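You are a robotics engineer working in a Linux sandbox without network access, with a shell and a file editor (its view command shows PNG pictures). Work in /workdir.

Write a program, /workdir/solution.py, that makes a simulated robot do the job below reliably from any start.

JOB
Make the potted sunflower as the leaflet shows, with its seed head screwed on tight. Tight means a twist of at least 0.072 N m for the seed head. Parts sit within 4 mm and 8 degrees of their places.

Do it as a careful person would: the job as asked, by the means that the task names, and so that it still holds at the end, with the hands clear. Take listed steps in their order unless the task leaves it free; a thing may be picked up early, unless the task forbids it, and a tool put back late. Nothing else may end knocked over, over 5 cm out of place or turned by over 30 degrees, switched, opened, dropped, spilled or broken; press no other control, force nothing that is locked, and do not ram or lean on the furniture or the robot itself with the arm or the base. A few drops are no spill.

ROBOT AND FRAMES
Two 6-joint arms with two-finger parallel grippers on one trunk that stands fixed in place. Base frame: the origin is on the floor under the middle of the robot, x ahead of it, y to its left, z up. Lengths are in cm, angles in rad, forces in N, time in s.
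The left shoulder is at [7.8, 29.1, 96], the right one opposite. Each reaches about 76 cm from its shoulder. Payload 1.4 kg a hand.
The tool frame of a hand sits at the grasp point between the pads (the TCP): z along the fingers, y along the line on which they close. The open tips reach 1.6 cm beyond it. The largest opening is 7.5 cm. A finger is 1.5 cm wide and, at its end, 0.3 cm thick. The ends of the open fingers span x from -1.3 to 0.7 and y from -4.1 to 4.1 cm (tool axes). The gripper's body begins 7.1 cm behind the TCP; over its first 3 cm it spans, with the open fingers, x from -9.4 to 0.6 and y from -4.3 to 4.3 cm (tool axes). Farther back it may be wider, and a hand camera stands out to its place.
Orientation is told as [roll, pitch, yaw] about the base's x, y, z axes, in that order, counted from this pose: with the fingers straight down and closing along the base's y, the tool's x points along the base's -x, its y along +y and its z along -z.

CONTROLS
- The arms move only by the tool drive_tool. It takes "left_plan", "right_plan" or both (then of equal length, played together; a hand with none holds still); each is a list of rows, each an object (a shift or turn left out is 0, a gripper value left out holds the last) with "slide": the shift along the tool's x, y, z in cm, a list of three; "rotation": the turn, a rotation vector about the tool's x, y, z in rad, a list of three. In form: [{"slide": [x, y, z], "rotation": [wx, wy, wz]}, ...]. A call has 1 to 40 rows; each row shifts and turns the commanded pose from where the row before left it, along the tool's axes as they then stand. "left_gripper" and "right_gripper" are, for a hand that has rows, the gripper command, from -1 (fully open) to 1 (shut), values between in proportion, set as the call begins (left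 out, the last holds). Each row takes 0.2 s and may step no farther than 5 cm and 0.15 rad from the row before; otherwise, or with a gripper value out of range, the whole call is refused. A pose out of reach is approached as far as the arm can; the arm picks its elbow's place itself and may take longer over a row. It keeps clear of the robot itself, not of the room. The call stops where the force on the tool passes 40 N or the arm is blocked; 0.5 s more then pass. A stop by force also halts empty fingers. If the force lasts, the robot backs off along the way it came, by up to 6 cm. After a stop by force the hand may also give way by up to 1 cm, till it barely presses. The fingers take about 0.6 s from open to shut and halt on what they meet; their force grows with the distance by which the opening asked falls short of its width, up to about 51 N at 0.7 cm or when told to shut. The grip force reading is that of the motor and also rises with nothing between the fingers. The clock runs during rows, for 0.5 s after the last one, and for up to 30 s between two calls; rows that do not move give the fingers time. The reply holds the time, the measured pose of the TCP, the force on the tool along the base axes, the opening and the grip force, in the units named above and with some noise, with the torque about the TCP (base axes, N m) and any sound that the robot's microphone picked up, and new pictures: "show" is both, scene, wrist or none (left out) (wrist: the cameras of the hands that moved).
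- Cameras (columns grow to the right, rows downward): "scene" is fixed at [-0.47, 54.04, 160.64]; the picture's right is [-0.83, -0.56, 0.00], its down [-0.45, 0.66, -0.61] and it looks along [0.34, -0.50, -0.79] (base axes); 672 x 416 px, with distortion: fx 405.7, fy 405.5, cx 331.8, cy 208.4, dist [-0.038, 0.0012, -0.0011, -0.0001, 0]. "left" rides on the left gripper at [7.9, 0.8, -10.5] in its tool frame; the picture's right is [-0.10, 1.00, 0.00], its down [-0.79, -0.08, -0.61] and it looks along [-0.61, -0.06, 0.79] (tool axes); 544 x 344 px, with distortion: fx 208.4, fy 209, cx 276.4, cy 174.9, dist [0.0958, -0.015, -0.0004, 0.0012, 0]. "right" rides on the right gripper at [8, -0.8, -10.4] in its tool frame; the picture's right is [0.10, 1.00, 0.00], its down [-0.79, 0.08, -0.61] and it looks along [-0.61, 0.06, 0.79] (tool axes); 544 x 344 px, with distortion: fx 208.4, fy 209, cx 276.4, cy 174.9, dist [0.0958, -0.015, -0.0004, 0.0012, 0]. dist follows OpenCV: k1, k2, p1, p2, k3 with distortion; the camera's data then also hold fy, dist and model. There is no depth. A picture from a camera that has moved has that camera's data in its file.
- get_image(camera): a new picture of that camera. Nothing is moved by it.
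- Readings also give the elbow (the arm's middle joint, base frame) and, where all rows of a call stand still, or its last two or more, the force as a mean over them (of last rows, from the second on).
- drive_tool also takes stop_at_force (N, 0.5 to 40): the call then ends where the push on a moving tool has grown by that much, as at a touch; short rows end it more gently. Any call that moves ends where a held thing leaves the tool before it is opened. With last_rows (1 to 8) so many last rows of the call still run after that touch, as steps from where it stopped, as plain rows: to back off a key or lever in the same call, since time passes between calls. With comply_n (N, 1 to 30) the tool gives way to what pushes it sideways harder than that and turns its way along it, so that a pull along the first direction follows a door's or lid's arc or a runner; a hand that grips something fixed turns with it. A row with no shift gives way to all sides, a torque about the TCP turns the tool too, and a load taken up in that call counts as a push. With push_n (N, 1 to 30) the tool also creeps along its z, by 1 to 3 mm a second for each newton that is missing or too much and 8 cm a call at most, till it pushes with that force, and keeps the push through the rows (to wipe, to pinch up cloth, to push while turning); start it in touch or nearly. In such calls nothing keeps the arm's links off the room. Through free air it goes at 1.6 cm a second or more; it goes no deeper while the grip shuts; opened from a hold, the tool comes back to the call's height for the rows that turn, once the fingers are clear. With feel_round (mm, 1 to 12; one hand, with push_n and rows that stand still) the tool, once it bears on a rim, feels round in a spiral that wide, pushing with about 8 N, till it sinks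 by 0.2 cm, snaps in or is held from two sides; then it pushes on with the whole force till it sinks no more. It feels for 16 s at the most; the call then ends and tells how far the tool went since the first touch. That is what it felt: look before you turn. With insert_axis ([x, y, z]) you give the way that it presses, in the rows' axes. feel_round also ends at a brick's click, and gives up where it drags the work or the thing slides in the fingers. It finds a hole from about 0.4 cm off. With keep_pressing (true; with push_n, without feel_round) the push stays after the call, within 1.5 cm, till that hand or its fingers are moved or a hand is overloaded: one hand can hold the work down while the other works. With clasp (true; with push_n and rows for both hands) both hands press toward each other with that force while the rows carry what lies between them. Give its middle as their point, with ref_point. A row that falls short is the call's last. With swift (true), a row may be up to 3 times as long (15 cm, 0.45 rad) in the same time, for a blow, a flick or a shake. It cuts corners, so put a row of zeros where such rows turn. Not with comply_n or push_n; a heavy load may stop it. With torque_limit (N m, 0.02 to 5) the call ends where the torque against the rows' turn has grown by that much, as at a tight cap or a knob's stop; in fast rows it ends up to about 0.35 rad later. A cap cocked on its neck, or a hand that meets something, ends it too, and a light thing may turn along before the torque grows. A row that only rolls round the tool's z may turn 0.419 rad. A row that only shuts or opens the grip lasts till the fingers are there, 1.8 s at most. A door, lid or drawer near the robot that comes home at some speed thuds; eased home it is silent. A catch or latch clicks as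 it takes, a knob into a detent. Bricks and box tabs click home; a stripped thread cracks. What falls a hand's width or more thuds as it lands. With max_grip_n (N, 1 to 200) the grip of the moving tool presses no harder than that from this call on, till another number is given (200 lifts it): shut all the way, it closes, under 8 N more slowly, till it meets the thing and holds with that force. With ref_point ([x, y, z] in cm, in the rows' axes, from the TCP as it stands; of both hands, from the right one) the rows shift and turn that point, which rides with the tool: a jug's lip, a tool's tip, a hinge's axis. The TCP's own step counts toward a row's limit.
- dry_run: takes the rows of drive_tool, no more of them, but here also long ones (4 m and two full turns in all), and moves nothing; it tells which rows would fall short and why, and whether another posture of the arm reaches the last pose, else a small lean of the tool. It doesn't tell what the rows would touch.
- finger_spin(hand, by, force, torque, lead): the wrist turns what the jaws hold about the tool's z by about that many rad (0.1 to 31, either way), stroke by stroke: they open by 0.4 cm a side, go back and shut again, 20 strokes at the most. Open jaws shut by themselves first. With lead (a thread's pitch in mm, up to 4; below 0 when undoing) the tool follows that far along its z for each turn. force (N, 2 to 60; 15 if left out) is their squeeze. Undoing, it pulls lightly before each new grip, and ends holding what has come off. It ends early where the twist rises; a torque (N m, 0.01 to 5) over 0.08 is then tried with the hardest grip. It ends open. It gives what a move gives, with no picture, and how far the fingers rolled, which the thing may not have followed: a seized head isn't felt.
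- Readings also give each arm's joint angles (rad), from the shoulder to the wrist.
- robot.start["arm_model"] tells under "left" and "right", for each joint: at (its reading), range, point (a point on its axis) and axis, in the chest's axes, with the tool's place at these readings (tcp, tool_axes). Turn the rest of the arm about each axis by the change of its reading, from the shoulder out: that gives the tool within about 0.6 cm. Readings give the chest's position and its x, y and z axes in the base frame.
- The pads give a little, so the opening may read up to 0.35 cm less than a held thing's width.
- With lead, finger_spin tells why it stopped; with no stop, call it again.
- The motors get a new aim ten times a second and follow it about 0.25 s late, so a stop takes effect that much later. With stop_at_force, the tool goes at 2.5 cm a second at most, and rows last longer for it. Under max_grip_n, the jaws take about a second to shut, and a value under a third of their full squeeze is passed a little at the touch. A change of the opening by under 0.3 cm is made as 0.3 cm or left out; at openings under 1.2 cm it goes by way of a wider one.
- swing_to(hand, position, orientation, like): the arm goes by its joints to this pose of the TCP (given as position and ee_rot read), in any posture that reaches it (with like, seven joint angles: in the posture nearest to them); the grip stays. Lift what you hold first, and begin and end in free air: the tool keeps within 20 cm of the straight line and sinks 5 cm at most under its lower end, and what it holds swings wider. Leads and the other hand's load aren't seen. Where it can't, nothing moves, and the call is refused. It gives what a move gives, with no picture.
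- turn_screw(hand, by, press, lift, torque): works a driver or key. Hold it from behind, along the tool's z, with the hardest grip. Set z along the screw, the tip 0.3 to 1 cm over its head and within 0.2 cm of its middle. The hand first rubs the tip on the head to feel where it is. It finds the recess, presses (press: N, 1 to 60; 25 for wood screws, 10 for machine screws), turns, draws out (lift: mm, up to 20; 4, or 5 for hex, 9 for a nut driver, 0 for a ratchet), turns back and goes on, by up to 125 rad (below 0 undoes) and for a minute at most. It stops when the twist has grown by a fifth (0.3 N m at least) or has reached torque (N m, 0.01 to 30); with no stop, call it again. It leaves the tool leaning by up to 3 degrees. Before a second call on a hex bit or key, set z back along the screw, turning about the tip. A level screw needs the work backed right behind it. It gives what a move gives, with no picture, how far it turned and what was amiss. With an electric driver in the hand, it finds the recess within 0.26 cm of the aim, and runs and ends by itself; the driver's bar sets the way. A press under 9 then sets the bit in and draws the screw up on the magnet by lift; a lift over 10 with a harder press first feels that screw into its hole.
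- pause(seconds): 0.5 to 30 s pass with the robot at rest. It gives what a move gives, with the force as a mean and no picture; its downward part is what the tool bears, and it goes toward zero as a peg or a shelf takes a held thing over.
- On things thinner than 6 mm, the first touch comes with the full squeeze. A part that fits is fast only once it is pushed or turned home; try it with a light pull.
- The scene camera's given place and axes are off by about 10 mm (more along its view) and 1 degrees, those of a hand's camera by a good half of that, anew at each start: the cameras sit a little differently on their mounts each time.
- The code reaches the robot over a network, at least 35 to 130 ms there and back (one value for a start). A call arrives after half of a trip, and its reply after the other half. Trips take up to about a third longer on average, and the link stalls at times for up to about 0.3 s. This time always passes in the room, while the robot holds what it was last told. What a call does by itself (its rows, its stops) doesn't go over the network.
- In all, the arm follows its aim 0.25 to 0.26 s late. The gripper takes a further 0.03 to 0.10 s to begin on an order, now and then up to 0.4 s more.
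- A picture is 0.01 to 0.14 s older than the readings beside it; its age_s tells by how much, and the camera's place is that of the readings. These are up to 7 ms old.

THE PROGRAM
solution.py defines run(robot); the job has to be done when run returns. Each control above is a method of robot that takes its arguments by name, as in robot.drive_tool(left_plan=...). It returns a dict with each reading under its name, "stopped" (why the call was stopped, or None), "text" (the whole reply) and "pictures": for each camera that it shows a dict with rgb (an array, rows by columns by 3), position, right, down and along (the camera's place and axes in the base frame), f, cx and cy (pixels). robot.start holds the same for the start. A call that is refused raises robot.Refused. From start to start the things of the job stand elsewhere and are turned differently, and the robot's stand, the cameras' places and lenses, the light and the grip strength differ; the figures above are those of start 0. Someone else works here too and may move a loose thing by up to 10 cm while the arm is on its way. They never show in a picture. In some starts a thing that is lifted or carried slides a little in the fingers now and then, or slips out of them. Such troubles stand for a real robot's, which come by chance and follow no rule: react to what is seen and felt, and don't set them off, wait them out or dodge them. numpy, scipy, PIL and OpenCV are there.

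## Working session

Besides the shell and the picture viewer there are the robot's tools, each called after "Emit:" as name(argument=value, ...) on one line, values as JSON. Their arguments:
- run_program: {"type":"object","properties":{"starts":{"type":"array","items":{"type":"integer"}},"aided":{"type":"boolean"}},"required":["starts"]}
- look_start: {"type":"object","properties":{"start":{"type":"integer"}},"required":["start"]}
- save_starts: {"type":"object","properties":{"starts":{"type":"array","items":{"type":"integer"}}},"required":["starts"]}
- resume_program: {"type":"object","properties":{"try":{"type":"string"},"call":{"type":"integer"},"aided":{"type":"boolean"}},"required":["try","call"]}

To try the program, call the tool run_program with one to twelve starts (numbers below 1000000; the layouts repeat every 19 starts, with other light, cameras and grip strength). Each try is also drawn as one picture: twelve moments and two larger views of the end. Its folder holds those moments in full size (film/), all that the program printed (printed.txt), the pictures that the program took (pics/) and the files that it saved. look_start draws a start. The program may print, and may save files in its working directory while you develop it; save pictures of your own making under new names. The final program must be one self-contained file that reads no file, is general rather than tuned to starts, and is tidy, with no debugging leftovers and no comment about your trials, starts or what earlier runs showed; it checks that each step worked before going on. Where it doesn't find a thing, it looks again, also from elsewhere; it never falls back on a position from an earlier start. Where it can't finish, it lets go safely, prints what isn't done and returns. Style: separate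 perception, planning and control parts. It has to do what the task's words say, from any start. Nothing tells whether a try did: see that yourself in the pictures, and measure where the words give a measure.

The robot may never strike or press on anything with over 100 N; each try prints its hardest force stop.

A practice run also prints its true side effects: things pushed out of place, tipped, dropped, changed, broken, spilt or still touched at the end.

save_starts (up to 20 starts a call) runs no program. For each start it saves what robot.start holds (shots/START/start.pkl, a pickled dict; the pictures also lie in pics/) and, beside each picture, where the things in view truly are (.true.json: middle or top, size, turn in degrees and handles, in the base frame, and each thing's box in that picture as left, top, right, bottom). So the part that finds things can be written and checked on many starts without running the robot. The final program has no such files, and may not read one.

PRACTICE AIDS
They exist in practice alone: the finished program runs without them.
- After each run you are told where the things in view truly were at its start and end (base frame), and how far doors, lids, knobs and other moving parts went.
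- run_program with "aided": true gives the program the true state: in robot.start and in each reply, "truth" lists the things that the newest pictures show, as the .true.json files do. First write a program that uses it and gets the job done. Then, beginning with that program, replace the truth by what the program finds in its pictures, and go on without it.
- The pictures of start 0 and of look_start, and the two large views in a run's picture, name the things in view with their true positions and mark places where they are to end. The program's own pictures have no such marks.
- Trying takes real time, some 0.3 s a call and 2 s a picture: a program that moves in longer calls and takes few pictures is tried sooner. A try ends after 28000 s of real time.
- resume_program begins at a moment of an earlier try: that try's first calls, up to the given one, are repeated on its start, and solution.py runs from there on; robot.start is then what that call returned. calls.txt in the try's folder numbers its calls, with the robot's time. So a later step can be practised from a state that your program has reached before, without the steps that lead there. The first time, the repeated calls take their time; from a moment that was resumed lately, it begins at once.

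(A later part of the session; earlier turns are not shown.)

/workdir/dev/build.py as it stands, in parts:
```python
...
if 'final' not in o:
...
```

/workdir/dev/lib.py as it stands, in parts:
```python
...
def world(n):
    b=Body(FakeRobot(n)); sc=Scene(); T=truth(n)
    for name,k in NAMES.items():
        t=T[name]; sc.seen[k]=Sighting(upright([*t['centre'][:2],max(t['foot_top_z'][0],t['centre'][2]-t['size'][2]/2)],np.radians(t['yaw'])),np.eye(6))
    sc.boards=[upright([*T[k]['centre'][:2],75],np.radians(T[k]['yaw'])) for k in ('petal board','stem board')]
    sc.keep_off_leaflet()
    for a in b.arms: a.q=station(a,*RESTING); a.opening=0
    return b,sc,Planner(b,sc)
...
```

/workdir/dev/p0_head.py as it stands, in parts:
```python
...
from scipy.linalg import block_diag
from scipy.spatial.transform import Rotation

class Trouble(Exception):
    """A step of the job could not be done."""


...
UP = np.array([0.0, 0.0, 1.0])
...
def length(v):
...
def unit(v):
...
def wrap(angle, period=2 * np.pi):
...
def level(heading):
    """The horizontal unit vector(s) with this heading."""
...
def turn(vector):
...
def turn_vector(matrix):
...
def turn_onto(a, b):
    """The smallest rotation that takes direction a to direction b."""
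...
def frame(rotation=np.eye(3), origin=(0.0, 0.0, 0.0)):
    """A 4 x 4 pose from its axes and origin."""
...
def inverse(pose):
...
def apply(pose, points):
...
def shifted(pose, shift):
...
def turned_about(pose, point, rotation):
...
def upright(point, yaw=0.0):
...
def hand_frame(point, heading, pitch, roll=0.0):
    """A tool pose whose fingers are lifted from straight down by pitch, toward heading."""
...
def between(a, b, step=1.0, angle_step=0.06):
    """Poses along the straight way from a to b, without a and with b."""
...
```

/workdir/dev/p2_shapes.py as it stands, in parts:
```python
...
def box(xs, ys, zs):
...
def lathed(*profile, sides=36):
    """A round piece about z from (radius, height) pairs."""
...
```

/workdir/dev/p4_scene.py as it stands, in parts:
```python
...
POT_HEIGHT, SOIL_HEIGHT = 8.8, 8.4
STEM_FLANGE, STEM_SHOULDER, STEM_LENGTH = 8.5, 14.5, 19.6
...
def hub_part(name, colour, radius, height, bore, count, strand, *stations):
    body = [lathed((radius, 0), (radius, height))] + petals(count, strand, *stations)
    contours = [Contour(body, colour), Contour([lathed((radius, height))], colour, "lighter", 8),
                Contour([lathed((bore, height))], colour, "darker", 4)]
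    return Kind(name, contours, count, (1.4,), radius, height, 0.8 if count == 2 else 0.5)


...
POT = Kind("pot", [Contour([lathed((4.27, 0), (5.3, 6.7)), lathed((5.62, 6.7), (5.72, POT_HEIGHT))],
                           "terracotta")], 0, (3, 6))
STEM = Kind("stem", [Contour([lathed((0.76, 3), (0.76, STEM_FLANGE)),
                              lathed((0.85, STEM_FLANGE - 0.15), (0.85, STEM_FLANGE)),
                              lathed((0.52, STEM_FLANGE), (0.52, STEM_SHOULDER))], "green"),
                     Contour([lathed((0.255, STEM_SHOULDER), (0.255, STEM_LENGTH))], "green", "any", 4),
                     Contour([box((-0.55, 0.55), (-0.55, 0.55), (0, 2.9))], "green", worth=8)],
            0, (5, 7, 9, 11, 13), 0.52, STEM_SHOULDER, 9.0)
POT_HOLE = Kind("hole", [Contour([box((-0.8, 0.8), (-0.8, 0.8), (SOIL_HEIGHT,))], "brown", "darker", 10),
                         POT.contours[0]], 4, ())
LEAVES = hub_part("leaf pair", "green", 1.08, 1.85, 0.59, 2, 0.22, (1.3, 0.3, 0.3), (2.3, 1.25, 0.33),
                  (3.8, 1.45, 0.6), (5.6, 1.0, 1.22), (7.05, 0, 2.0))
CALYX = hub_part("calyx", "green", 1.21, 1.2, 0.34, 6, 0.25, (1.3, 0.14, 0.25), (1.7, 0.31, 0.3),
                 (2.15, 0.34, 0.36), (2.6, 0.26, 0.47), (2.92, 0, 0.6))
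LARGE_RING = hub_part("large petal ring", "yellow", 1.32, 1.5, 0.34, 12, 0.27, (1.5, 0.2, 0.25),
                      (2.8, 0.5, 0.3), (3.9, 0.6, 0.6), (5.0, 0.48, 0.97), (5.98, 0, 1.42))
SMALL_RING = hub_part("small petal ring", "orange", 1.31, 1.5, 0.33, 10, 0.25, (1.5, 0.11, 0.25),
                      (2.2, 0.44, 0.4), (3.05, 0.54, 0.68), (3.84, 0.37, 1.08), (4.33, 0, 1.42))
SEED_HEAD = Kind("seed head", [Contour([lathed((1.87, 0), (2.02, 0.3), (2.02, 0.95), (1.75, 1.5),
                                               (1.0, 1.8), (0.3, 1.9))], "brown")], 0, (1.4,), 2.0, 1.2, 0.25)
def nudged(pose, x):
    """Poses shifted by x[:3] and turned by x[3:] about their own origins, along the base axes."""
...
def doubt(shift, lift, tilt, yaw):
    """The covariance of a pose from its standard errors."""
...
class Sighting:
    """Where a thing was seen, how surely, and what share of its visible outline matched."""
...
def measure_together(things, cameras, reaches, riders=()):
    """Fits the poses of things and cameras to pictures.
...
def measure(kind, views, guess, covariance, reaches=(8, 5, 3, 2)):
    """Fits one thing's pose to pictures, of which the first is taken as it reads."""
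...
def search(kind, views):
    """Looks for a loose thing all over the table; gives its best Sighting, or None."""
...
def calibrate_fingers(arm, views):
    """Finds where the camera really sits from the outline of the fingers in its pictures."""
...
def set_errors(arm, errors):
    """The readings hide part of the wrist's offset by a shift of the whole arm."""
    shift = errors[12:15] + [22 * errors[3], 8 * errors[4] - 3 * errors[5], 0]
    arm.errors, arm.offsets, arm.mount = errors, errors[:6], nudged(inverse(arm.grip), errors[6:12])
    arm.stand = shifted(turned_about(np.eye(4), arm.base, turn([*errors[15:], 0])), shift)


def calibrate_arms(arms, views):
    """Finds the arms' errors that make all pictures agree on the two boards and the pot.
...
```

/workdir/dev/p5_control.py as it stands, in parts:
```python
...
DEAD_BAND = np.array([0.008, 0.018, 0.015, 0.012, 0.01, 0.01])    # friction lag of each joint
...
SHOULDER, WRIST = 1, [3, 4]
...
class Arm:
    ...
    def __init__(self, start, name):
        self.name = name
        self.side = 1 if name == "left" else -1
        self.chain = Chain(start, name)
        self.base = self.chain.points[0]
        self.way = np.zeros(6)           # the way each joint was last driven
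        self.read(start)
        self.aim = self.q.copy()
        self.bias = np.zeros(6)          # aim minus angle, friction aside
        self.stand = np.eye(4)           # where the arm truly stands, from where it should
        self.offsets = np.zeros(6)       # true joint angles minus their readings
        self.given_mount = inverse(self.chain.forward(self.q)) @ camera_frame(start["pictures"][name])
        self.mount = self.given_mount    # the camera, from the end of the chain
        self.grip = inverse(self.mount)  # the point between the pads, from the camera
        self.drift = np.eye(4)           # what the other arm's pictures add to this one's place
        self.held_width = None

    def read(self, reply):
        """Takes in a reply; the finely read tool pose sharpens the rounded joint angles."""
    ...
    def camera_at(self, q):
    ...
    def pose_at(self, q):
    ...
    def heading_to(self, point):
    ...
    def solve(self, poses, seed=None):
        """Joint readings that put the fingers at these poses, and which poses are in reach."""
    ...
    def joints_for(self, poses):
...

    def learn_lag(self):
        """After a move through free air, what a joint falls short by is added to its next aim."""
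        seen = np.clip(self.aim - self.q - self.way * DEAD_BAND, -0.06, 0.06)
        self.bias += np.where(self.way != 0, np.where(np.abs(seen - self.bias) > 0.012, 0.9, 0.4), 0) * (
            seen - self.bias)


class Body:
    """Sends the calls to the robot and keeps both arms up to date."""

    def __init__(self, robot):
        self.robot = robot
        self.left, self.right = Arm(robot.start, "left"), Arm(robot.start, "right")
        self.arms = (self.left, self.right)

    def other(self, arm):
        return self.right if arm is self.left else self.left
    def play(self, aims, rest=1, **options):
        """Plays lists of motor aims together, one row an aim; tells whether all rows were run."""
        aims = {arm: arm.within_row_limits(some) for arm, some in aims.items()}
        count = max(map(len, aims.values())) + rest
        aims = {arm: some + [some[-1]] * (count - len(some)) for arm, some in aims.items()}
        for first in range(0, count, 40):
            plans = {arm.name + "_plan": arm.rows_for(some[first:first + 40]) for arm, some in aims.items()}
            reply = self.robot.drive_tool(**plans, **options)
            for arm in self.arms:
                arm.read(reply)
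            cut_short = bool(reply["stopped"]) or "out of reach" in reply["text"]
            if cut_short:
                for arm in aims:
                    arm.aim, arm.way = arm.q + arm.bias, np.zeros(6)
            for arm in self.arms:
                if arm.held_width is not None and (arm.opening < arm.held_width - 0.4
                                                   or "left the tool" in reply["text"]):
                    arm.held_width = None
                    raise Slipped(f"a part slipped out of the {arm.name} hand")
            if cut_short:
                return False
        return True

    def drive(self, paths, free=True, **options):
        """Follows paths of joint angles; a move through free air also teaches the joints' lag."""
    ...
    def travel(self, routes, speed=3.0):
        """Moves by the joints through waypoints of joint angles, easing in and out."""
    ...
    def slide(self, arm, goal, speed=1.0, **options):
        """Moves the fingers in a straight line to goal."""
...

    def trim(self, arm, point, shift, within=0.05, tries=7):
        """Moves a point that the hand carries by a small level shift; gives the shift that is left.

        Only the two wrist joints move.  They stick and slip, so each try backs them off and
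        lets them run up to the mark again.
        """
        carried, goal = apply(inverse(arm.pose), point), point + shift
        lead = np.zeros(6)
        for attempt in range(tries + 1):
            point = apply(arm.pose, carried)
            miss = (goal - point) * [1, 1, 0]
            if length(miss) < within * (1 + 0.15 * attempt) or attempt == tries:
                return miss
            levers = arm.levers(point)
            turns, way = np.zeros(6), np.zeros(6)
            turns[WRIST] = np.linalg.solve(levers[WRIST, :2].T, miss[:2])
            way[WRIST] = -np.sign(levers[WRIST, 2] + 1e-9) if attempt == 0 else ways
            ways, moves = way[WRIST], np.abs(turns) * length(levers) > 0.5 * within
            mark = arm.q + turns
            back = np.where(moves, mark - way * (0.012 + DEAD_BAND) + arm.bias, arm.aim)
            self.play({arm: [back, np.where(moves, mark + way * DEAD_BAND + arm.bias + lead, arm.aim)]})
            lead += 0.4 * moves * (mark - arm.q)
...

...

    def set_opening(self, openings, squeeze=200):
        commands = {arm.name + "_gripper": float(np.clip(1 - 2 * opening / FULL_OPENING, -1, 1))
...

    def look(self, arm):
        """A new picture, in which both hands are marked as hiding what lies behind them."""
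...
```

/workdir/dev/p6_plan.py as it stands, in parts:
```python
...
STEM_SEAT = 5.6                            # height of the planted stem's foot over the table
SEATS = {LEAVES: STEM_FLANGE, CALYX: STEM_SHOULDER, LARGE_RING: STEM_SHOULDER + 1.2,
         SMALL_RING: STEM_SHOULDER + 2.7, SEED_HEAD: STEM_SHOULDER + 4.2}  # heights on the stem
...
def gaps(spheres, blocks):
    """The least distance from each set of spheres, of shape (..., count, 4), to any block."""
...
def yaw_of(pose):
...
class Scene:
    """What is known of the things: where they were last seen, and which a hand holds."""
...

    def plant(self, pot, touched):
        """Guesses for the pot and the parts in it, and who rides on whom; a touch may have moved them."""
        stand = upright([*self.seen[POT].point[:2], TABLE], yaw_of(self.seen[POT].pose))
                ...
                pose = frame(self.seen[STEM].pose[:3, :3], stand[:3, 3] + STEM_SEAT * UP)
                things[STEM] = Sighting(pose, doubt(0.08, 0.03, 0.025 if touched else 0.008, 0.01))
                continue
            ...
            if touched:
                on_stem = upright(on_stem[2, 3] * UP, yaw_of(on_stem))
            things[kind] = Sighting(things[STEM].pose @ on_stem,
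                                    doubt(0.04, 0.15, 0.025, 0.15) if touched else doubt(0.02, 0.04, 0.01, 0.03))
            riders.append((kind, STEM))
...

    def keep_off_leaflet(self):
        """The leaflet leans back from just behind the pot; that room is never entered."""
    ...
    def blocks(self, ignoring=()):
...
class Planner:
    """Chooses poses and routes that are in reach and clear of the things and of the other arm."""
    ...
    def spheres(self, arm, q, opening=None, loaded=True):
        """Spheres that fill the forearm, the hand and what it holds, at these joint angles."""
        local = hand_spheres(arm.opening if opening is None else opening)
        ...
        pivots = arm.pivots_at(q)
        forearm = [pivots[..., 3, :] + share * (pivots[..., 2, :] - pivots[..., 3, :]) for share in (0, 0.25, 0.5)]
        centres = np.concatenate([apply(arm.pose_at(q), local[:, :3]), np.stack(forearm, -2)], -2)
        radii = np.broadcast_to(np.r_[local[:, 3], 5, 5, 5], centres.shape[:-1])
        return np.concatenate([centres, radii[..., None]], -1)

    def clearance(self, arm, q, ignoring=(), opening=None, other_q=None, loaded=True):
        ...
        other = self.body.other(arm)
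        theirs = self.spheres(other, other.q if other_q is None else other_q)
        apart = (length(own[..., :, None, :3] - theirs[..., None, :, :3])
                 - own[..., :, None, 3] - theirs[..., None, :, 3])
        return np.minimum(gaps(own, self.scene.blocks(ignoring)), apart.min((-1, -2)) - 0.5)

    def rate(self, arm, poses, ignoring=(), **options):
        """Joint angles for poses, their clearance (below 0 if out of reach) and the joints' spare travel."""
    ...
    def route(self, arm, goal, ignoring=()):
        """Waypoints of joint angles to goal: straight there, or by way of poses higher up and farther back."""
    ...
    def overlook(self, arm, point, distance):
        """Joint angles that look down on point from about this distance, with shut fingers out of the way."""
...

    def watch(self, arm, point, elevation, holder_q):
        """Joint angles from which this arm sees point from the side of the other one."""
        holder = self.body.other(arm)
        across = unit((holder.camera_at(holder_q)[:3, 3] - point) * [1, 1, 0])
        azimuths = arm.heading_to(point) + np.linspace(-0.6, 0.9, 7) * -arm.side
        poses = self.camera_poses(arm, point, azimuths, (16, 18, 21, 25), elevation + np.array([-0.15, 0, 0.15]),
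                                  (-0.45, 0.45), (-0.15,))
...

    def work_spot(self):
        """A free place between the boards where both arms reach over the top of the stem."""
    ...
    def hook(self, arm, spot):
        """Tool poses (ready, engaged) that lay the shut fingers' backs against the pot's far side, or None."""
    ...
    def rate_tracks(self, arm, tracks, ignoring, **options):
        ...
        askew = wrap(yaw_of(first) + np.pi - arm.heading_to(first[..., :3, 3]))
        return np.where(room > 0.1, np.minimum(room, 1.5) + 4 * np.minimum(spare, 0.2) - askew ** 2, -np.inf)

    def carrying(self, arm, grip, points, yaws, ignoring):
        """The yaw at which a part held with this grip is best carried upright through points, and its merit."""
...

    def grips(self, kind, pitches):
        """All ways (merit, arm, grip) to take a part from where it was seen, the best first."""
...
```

```bash
cd /workdir/dev; python3 - <<'E'
s=open('p4_scene.py').read()
s=s.replace("lathed((0.76, 3), (0.76, STEM_FLANGE))","lathed((0.785, 3), (0.785, STEM_FLANGE))").replace("lathed((0.85, STEM_FLANGE - 0.15), (0.85, STEM_FLANGE))","lathed((0.86, STEM_FLANGE - 0.15), (0.86, STEM_FLANGE))")
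s=s.replace("lathed((0.52, STEM_FLANGE), (0.52, STEM_SHOULDER))","lathed((0.545, STEM_FLANGE), (0.545, STEM_SHOULDER))").replace("lathed((0.255, STEM_SHOULDER), (0.255, STEM_LENGTH))","lathed((0.26, STEM_SHOULDER), (0.26, STEM_LENGTH))")
s=s.replace("box((-0.55, 0.55), (-0.55, 0.55), (0, 2.9))","box((-0.56, 0.56), (-0.56, 0.56), (0, 2.9))").replace("(5, 7, 9, 11, 13), 0.52,","(5, 7, 9, 11, 13), 0.545,")
s=s.replace("0.8 if count == 2 else 0.5)","0.8 if count == 2 else 0.58)").replace('1.08, 1.85, 0.59,','1.08, 1.83, 0.62,')
s=s.replace("arm.errors, arm.offsets, arm.mount = errors, errors[:6], nudged(inverse(arm.grip), errors[6:12])","arm.errors, arm.offsets, arm.mount = errors, errors[:6], nudged(inverse(arm.grip), errors[6:12])")
open('p4_scene.py','w').write(s)

s=open('p5_control.py').read()
s=s.replace('''        self.held_width = None

    def read''','''        self.errors = None               # the calibration that these stem from
        self.held_width = None

    def read''')
a=s.index('    def learn_lag'); b=s.index('class Body')
s=s[:a]+'''    def learn_lag(self):
        """After a move through free air, what a joint falls short by is added to its next aim."""
        seen = self.aim - self.q - self.way * DEAD_BAND
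        if np.abs(seen).max() > 0.055:
            self.aim = self.q + self.way * DEAD_BAND + self.bias
        else:
            gain = np.where(np.abs(seen - self.bias) > 0.012, 0.9, 0.4) * np.abs(self.way)
            self.bias = np.clip(self.bias + gain * (seen - self.bias), -0.03, 0.03)

    @property
    def at_ease(self):
        """The aim at which friction holds every joint where it is."""
        return self.q + self.bias


'''+s[b:]
s=s.replace('''            cut_short = bool(reply["stopped"]) or "out of reach" in reply["text"]
            if cut_short:
                for arm in aims:
                    arm.aim, arm.way = arm.q + arm.bias, np.zeros(6)
''','''            for arm in aims if reply["stopped"] else ():
                arm.aim = arm.q.copy()
''').replace('''            if cut_short:
                return False''','''            if reply["stopped"] or "out of reach" in reply["text"]:
                return False''')
a=s.index('    def trim'); b=s.index('    def set_opening')
s=s[:a]+'''    def trim(self, arm, point, shift, within, tries=8):
        """Moves a point that the hand carries by a small level shift.

        Only the two wrist joints move.  They stick and slip, so each try backs them off, the way
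        that lifts the point, and lets them run up to the mark again.
        """
        carried, goal = apply(inverse(arm.pose), point), point + shift
        lead, way, still = np.zeros(6), np.zeros(6), arm.at_ease
        way[WRIST] = -np.sign(arm.levers(point)[WRIST, 2] + 1e-9)
        for attempt in range(tries):
            point = apply(arm.pose, carried)
            if length((goal - point)[:2]) < within * (1 + 0.12 * attempt):
                break
            levers, turns = arm.levers(point), np.zeros(6)
            turns[WRIST] = np.linalg.solve(levers[WRIST, :2].T, (goal - point)[:2])
            moves, mark = np.abs(turns) * length(levers) > 0.5 * within, arm.q + turns
            still[WRIST] = arm.at_ease[WRIST]
            self.play({arm: [np.where(moves, mark - way * (0.012 + DEAD_BAND) + arm.bias, still),
                             np.where(moves, mark + way * DEAD_BAND + arm.bias + lead, still)]})
            lead += 0.6 * moves * (mark - arm.q)
            arm.way = np.where(moves, way, arm.way)

    @staticmethod
    def dip_drift(arm, point):
        """How far a carried point drifts sideways for each cm that the shoulder lowers it."""
        lever = arm.levers(point)[SHOULDER]
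        return -lever / lever[2] * [1, 1, 0]

    def dip(self, arm, point, depth):
        """Lowers a carried point by the shoulder alone, on an arc that the other joints' friction keeps exact."""
        turns = np.linspace(0, -depth / arm.levers(point)[SHOULDER, 2], int(abs(depth) / 0.35) + 2)
        arm.way[SHOULDER] = np.sign(turns[-1])
        turns[1:] += arm.way[SHOULDER] * DEAD_BAND[SHOULDER]
        self.play({arm: list(arm.at_ease + np.outer(turns, np.eye(6)[SHOULDER]))})

    def ease(self, arm):
        """Takes back whatever the arm presses with."""
        self.play({arm: [arm.at_ease]})

'''+s[b:]
open('p5_control.py','w').write(s)

s=open('p6_plan.py').read()
s=s.replace('''        forearm = [pivots[..., 3, :] + share * (pivots[..., 2, :] - pivots[..., 3, :]) for share in (0, 0.25, 0.5)]
        centres = np.concatenate([apply(arm.pose_at(q), local[:, :3]), np.stack(forearm, -2)], -2)
        radii = np.broadcast_to(np.r_[local[:, 3], 5, 5, 5], centres.shape[:-1])''','''        links = [pivots[..., joint, :] + share * (pivots[..., joint - 1, :] - pivots[..., joint, :])
                 for joint, share in ((4, 0), (3, 0), (3, 0.25), (3, 0.5), (3, 0.75), (2, 0), (2, 0.3))]
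        centres = np.concatenate([apply(arm.pose_at(q), local[:, :3]), np.stack(links, -2)], -2)
        radii = np.broadcast_to(np.r_[local[:, 3], [5.5] * len(links)], centres.shape[:-1])''')
s=s.replace('"""Spheres that fill the forearm, the hand','"""Spheres that fill the arm, the hand')
s=s.replace('''        theirs = self.spheres(other, other.q if other_q is None else other_q)
        apart = (length(own[..., :, None, :3] - theirs[..., None, :, :3])
                 - own[..., :, None, 3] - theirs[..., None, :, 3])
        return np.minimum(gaps(own, self.scene.blocks(ignoring)), apart.min((-1, -2)) - 0.5)''','''        theirs = self.spheres(other, other.q if other_q is None else other_q).reshape(-1, 4)
        apart = (cdist(own[..., :3].reshape(-1, 3), theirs[:, :3]) - theirs[:, 3]).min(1)
        apart = apart.reshape(own.shape[:-1]) - own[..., 3]
        return np.minimum(gaps(own, self.scene.blocks(ignoring)), apart.min(-1) - 1.0)''')
s=s.replace('''    def watch(self, arm, point, elevation, holder_q):
        """Joint angles from which this arm sees point from the side of the other one."""
        holder = self.body.other(arm)
        across = unit((holder.camera_at(holder_q)[:3, 3] - point) * [1, 1, 0])''','''    def watch(self, arm, point, elevation, holder_q):
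        """Joint angles from which this arm sees point from the side of the other one, clear of its holder_q."""
        across = unit((self.body.other(arm).camera_at(holder_q[0])[:3, 3] - point) * [1, 1, 0])''')
s=s.replace("(16, 18, 21, 25), elevation","(16, 18, 21, 25, 30), elevation")
s=s.replace('''        return np.where(room > 0.1, np.minimum(room, 1.5) + 4 * np.minimum(spare, 0.2) - askew ** 2, -np.inf)''','''        stretch = np.maximum(length(first[..., :2, 3] - arm.base[:2]) - 47, 0)
        merits = np.minimum(room, 1.5) + 4 * np.minimum(spare, 0.2) - askew ** 2 - 0.02 * stretch ** 2
        return np.where(room > 0.1, merits, -np.inf)''')
s=s.replace('''    def grips(self''','''    def sweep(self, arm, grip, pose):
        """The yaws, from left to right, through which a hand with this grip can turn a part that stands at pose."""
        middle = arm.heading_to(pose[:3, 3]) - yaw_of(grip) - np.pi
        yaws = middle + np.arange(0.9, -0.91, -0.1)
        poses = np.array([upright(pose[:3, 3], yaw) @ grip for yaw in yaws])
        _, room, spare = self.rate(arm, poses, SEATS, loaded=False, opening=6.0, other_q=self.body.other(arm).home)
        return yaws[(room > 0.5) & (spare > 0.03)]

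    def grips(self''')
s=s.replace("SEATS = {LEAVES:","SEATS = {STEM: 0.0, LEAVES:").replace('''SEATS = {STEM: 0.0, LEAVES: STEM_FLANGE, CALYX: STEM_SHOULDER, LARGE_RING: STEM_SHOULDER + 1.2,
         SMALL_RING: STEM_SHOULDER + 2.7, SEED_HEAD: STEM_SHOULDER + 4.2}  # heights on the stem''','''# the parts in the leaflet's order, with the heights of their seats on the stem
SEATS = {STEM: 0.0, LEAVES: STEM_FLANGE, CALYX: STEM_SHOULDER, LARGE_RING: STEM_SHOULDER + 1.2,
         SMALL_RING: STEM_SHOULDER + 2.7, SEED_HEAD: STEM_SHOULDER + 4.2}''')
s=s.replace('''    def plant(self, pot, touched):
        """Guesses for the pot and the parts in it, and who rides on whom; a touch may have moved them."""''','''    def plant(self, pot, touched, newest=None):
        """Guesses for the pot and the parts in it, and who rides on whom.

        A touch may have moved them a little, and the newest part may not have reached its seat.
        """''')
s=s.replace("doubt(0.08, 0.03, 0.025 if touched else 0.008, 0.01))","doubt(0.08, 1.0 if newest is STEM else 0.03,\n                                                    0.03 if touched else 0.008, 0.005))")
s=s.replace('''            things[kind] = Sighting(things[STEM].pose @ on_stem,
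                                    doubt(0.04, 0.15, 0.025, 0.15) if touched else doubt(0.02, 0.04, 0.01, 0.03))''','''            spread = (doubt(0.1, 1.0, 0.05, 0.15) if kind is newest else
                      doubt(0.04, 0.1, 0.025, 0.15) if touched else doubt(0.02, 0.04, 0.01, 0.03))
            things[kind] = Sighting(things[STEM].pose @ on_stem, spread)''')
s=s.replace("on_stem = upright(on_stem[2, 3] * UP, yaw_of(on_stem))","on_stem = upright((on_stem[2, 3] if kind is SEED_HEAD else SEATS[kind]) * UP, yaw_of(on_stem))")
open('p6_plan.py','w').write(s)
s=open('p0_head.py').read()
s=s.replace("from scipy.spatial.transform","from scipy.spatial.distance import cdist\nfrom scipy.spatial.transform")
s=s.replace('''    """A step of the job could not be done."""
''','''    """A step of the job went wrong."""
''')
open('p0_head.py','w').write(s)
E
cat > p7_job.py <<'E'
# ==================================================================================== job

# places to look from: reach, azimuth toward the middle, height, pitch, swivel toward the middle
SURVEY = ((24, 0.0, 100, 0.0, 0.0), (27, 0.65, 100, 0.15, 0.0), (34, 0.55, 100, 0.55, -0.55),
          (28, -0.25, 99, 0.4, 0.65))
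HOME = (21, -0.15, 102, 0.3, 0.0)
SQUEEZE = 25.0  # N


def station(arm, reach, azimuth, height, pitch, swivel):
    point = arm.base + reach * level(-arm.side * azimuth)
    return arm.joints_for(hand_frame([*point[:2], height], -arm.side * (azimuth + swivel), pitch))


class Job:
    """The steps of the leaflet, each with its checks."""

    def __init__(self, robot):
        self.body, self.scene = Body(robot), Scene()
        self.planner = Planner(self.body, self.scene)
        for arm in self.body.arms:
            arm.home = station(arm, *HOME)

    def go(self, arm, q, ignoring=()):
        if q is None:
            raise Trouble(f"the {arm.name} arm has no room where it is needed")
        if not self.body.travel({arm: self.planner.route(arm, q, ignoring)}):
            raise Trouble(f"the {arm.name} arm was stopped on its way")

    def go_to(self, arm, pose):
        q, room, _ = self.planner.rate(arm, pose[None])
        self.go(arm, q[0] if room[0] > -1 else None)

    def rest(self, *arms):
        for arm in arms:
            self.go(arm, arm.home)
            arm.drift = np.eye(4)

    def survey(self):
        """Looks over the bench, calibrates both arms by it and finds all things."""
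        body, views = self.body, []
        for arm in body.arms:
            if arm.pose[2, 3] < 98:
                body.slide(arm, hand_frame([*arm.pose[:2, 3], 100], 0.0, 0.35), 2.0)
        for index, place in enumerate(SURVEY):
            body.travel({arm: [station(arm, *place)] for arm in body.arms})
            views += [body.look(arm) for arm in body.arms]
            if index == 0:
                body.set_opening({arm: 0.0 for arm in body.arms})
                views += [body.look(arm) for arm in body.arms]
        for arm in body.arms:
            calibrate_fingers(arm, [view for view in views if view.arm is arm])
        views = views[2:]
        calibrate_arms(body.arms, views)
        self.scene.boards = list(calibrate_arms(body.arms, views))
        for kind in (POT, *SEATS):
            self.scene.seen[kind] = search(kind, views)
        self.scene.keep_off_leaflet()
        stem = self.scene.seen[STEM]
        board = min(self.scene.boards, key=lambda pose: length(pose[:3, 3] - stem.point))
        stem.pose = upright(stem.point, yaw_of(board))

    def fetch_pot(self):
        """Draws the pot, between the backs of both hands, to where both arms reach over the stem."""
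        body, spot, pot = self.body, self.planner.work_spot(), self.scene.seen[POT]
        if length(spot - pot.point) < 0.1:
            return
        hooks = {arm: self.planner.hook(arm, spot) for arm in body.arms}
        for arm, (ready, _) in hooks.items():
            self.go_to(arm, ready)
        body.drive({arm: arm.joints_for(between(arm.pose, engaged, 0.6)) for arm, (_, engaged) in hooks.items()},
                   free=False)
        pull = (spot - pot.point) * [1, 1, 0]
        body.drive({arm: arm.joints_for(between(engaged, shifted(engaged, pull), 0.6))
                    for arm, (_, engaged) in hooks.items()}, free=False)
        body.drive({arm: arm.joints_for(between(arm.pose, shifted(ready, pull + 2 * UP), 0.8))
                    for arm, (ready, _) in hooks.items()})
        pot.pose = upright(spot)
        print("spot", spot)
        self.rest(*body.arms)

    def find_hole(self):
        """Measures the pot and the yaw of its square hole from close by."""
        views = []
        for arm in self.body.arms:
            self.go(arm, self.planner.overlook(arm, self.scene.seen[POT].point + SOIL_HEIGHT * UP, 19))
            views.append(self.body.look(arm))
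            self.rest(arm)
        pot = measure(POT, views, self.scene.seen[POT].pose, doubt(2, 0.3, 0.005, 0.005), (30, 20, 12, 8, 5, 3))
        tries = [measure(POT_HOLE, views, upright(pot.point, yaw), doubt(0.3, 0.3, 0.005, 0.2), (4, 3, 2, 2))
                 for yaw in np.arange(4) * np.pi / 8]
        self.scene.seen[POT] = min(tries, key=lambda sighting: -sighting.support)

    def observe(self, arm, kind, spread=0.7):
        """Measures a part anew with the camera of the hand that is at it."""
        covariance = doubt(spread, 0.4, 0.01, 0.001) if kind is STEM else doubt(spread, 0.6 * spread, 0.1, 0.1)
        seen = measure(kind, [self.body.look(arm)], self.scene.seen[kind].pose, covariance, (16, 11, 7, 4, 3, 2))
        if seen.support < 0.4:
            raise Trouble(f"the {kind.name} is not where it was {seen.support}")
        self.scene.seen[kind] = seen
        return seen.pose

    def pick(self, arm, kind, grip):
        """Steers the fingers round a part by sight, grips it and lifts it."""
        body, scene = self.body, self.scene
        body.set_opening({arm: 2 * kind.radius + (2.4 if kind is STEM else 1.5)})
        pose = scene.seen[kind].pose
        backing = level(yaw_of(pose @ grip)) if kind is STEM else pose[:3, 2]
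        self.go_to(arm, shifted(pose @ grip, 4.5 * backing))
        body.slide(arm, shifted(self.observe(arm, kind) @ grip, 1.7 * backing), 0.6)
        for attempt in range(7):
            goal = self.observe(arm, kind) @ grip
            miss = turn(-UP * yaw_of(goal)) @ (goal - arm.pose)[:3, 3]
            print("  pick", miss)
            if np.all(np.abs(miss) < np.array([0.25, 0.35, 0.6 if kind is STEM else 0.2]) * (1 + 0.12 * attempt)):
                break
            body.slide(arm, goal, 0.6, free=attempt == 0)
        else:
            raise Trouble(f"the fingers could not be brought round the {kind.name}")
        body.set_opening({arm: 0.0}, SQUEEZE)
        if abs(arm.opening - 2 * kind.radius + 0.15) > 0.45:
            raise Trouble(f"the fingers did not close on the {kind.name}")
        arm.held_width = arm.opening
        scene.held[arm] = kind, inverse(arm.pose) @ self.observe(arm, kind, 0.3)
        del scene.seen[kind]
        body.slide(arm, shifted(arm.pose, 5 * UP), 0.5)

    def take(self, kind, pitches, points, yaws):
        """Picks up a part so that it can be carried through points, and brings it to the first of them."""
        planner, ways, known = self.planner, [], {}
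        ignoring = [kind, *self.scene.built]
        for merit, arm, grip in planner.grips(kind, pitches):
            key = (arm, round(grip[2, 2], 3), round(yaw_of(grip), 3) if kind is STEM else 0)
            if key not in known:
                known[key] = planner.carrying(arm, grip, points, yaws, ignoring)[1]
            ways.append((merit + known[key], arm, grip))
        merit, arm, grip = max(ways, key=lambda way: way[0])
        print("take", kind.name, arm.name, round(merit, 1), round(np.arccos(-grip[2, 2]), 2))
        self.pick(arm, kind, grip)
        grip = inverse(self.scene.held[arm][1])
        yaw, _ = planner.carrying(arm, grip, points, yaws, ignoring)
        self.go_to(arm, upright(points[0], yaw) @ grip)
        return arm

    def watch(self, holder, point, elevation, also=()):
        arm = self.body.other(holder)
        self.go(arm, self.planner.watch(arm, point, elevation, np.array([holder.q, *also])))

    def sight(self, touched=True, pot=POT, newest=None):
        """Measures the plant and what is held with both cameras, and corrects both arms by it."""
        scene = self.scene
        views = {arm: self.body.look(arm) for arm in self.body.arms}
        things, riders = scene.plant(pot, touched, newest)
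        for arm, (kind, held) in scene.held.items():
            things[kind] = Sighting(arm.pose @ held, doubt(0.15, 0.15, 0.04, 0.002 if kind is STEM else 0.04))
            riders.append((kind, views[arm]))
        slack = doubt(0.5, 0.3, 0.01, 0.01) if touched else doubt(0.2, 0.15, 0.005, 0.005)
        found, cameras = measure_together(things, {view: slack for view in views.values()},
                                          (16, 11, 7, 4, 3, 2, 2) if touched else (7, 4, 3, 2, 2), riders)
        for arm, view in views.items():
            arm.drift = cameras[view] @ inverse(view.camera) @ arm.drift
        for arm, (kind, _) in scene.held.items():
            scene.held[arm] = kind, inverse(arm.pose) @ found.pop(kind).pose
        found[POT] = found.pop(pot)
        scene.seen.update(found)

    def carried(self, arm):
        return arm.pose @ self.scene.held[arm][1]

    def on(self, arm, base):
        """Where the held part is in the frame of base."""
        return apply(inverse(self.scene.seen[base].pose), self.carried(arm)[:3, 3])

    def line_up(self, arm, base, height, within, offset=0.0):
        """Brings the held part over this height on the axis of base; gives how far over it is."""
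        body, gap = self.body, 0.65
        for attempt in range(14):
            self.sight(attempt == 0, POT_HOLE if base is POT else POT)
            part, mate = self.carried(arm), self.scene.seen[base].pose
            point, entry = part[:3, 3], apply(mate, height * UP) + offset
            rise, drift = point[2] - entry[2], body.dip_drift(arm, point) * (base is STEM)
            miss = (entry - point - drift * rise) * [1, 1, 0]
            twist = wrap(yaw_of(mate) - yaw_of(part), np.pi / 2) if base is POT else 0.0
            swing = turn(UP * twist) @ turn_onto(part[:3, 2], mate[:3, 2])
            print("line", self.body.robot.n, miss[:2], round(rise, 2), turn_vector(swing).round(3))
            if length(miss) > 0.5 or length(turn_vector(swing)) > 0.035 + 0.002 * attempt or rise > 1.5:
                target = entry + (UP - drift) * (gap + 0.1 + min(0.4 * length(miss), 1.0))
                body.slide(arm, shifted(turned_about(arm.pose, point, swing), target - point), 0.5)
            elif not 0.2 + 0.5 * length(miss) < rise < 1.15:
                body.dip(arm, point, rise - gap)
            elif length(miss) > within * (1 + 0.04 * attempt):
                body.trim(arm, point, miss, 0.7 * within)
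            else:
                return rise
        raise Trouble("the part could not be lined up")

    def lower(self, arm, base, height):
        shift = apply(self.scene.seen[base].pose, height * UP) - self.carried(arm)[:3, 3]
        self.body.slide(arm, shifted(arm.pose, shift), 0.3, free=False)

    def release(self, arm):
        """Lets go of a part that is on its way to its seat, and checks that it got there."""
        scene = self.scene
        pose, (kind, _) = self.carried(arm), scene.held.pop(arm)
        scene.seen[kind] = Sighting(pose, doubt(0.3, 0.3, 0.03, 0.03))
        scene.built.append(kind)
        self.body.ease(arm)
        self.body.set_opening({arm: 2 * kind.radius + 1.6})
        self.body.slide(arm, arm.pose @ frame(origin=[0, 0, -4.5]), 0.6)
        self.sight(newest=kind)
        stem = scene.seen[STEM].pose
        print("check", kind.name, apply(inverse(stem), scene.seen[kind].point), stem[2, 3].round(2), stem[:2, 2].round(3),
              np.array([scene.seen[k].support for k in (POT, *scene.built)]))
        self.rest(arm, self.body.other(arm))
        self.body.set_opening({arm: 0.0})

    def plant_stem(self):
        pot = self.scene.seen[POT]
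        yaws = yaw_of(pot.pose) + np.arange(4) * np.pi / 2
        arm = self.take(STEM, (0.9,), [pot.point + (SOIL_HEIGHT + 2) * UP, pot.point + STEM_SEAT * UP], yaws)
        self.watch(arm, pot.point + (SOIL_HEIGHT + 1) * UP, 0.5)
        self.line_up(arm, POT, SOIL_HEIGHT, 0.15)
        for twist in (0.0, 0.12, -0.24, 0.4, -0.56):
            foot = self.carried(arm)[:3, 3]
            shift = apply(self.scene.seen[POT].pose, (SOIL_HEIGHT - 1.4) * UP) - foot
            self.body.slide(arm, shifted(turned_about(arm.pose, foot, turn(UP * twist)), shift), 0.3, free=False)
            self.sight()
            print("stem", twist, self.on(arm, POT), self.carried(arm)[:2, 2], arm.force)
            if self.on(arm, POT)[2] < SOIL_HEIGHT - 0.95:
                break
        else:
            raise Trouble("the stem would not go into the pot")
        self.lower(arm, POT, STEM_SEAT + 0.1)
        self.release(arm)

    def enter(self, arm, height, sink, within):
        """Sets the held part's bore over the step at this height of the stem, till it has sunk this far."""
        for attempt in range(9):
            offset = 0.06 * (attempt > 1) * level(2.4 * attempt) * np.sqrt(attempt / 2)
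            rise = self.line_up(arm, STEM, height, within, offset)
            self.body.dip(arm, self.carried(arm)[:3, 3], rise + 0.8)
            self.sight()
            print("dip", height, self.on(arm, STEM), self.scene.seen[STEM].pose[:2, 2].round(3), arm.force)
            if self.on(arm, STEM)[2] < height - sink:
                return
            self.body.dip(arm, self.carried(arm)[:3, 3], -0.7)
        raise Trouble("the part would not go onto the stem")

    def bring(self, kind, pitches):
        stem = self.scene.seen[STEM].pose
        points = apply(stem, np.outer([STEM_LENGTH + 2, max(SEATS[kind], 10)], UP))
        arm = self.take(kind, pitches, points, np.arange(0, 6.28, 0.15))
        self.watch(arm, apply(stem, STEM_LENGTH * UP), 0.1)
        return arm

    def thread_on(self, kind):
        arm = self.bring(kind, (0.5, 0.6, 0.7))
        self.enter(arm, STEM_LENGTH, 0.3, 0.15 if kind is LEAVES else 0.045)
        if kind is LEAVES:
            self.lower(arm, STEM, STEM_SHOULDER + 0.7)
            self.enter(arm, STEM_SHOULDER, 0.3, 0.045)
        self.lower(arm, STEM, max(SEATS[kind] + 0.2, 10.3))
        self.release(arm)

    def bring_head(self):
        self.bring(SEED_HEAD, (0.5, 0.6))

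    def set_head(self):
        arm = next(iter(self.scene.held))
        self.enter(arm, STEM_LENGTH, 0.05, 0.045)

    def steps(self):
        return [self.survey, self.fetch_pot, self.find_hole, self.plant_stem] + [
            lambda kind=kind: self.thread_on(kind) for kind in list(SEATS)[1:-1]] + [self.bring_head, self.set_head]


def run(robot):
    for step in Job(robot).steps():
        step()
E
sed -i 's/station(a,\*RESTING); a.opening=0/a.home=station(a,*HOME); a.opening=0/' lib.py; python3 build.py
```

```text
1509 lines
```

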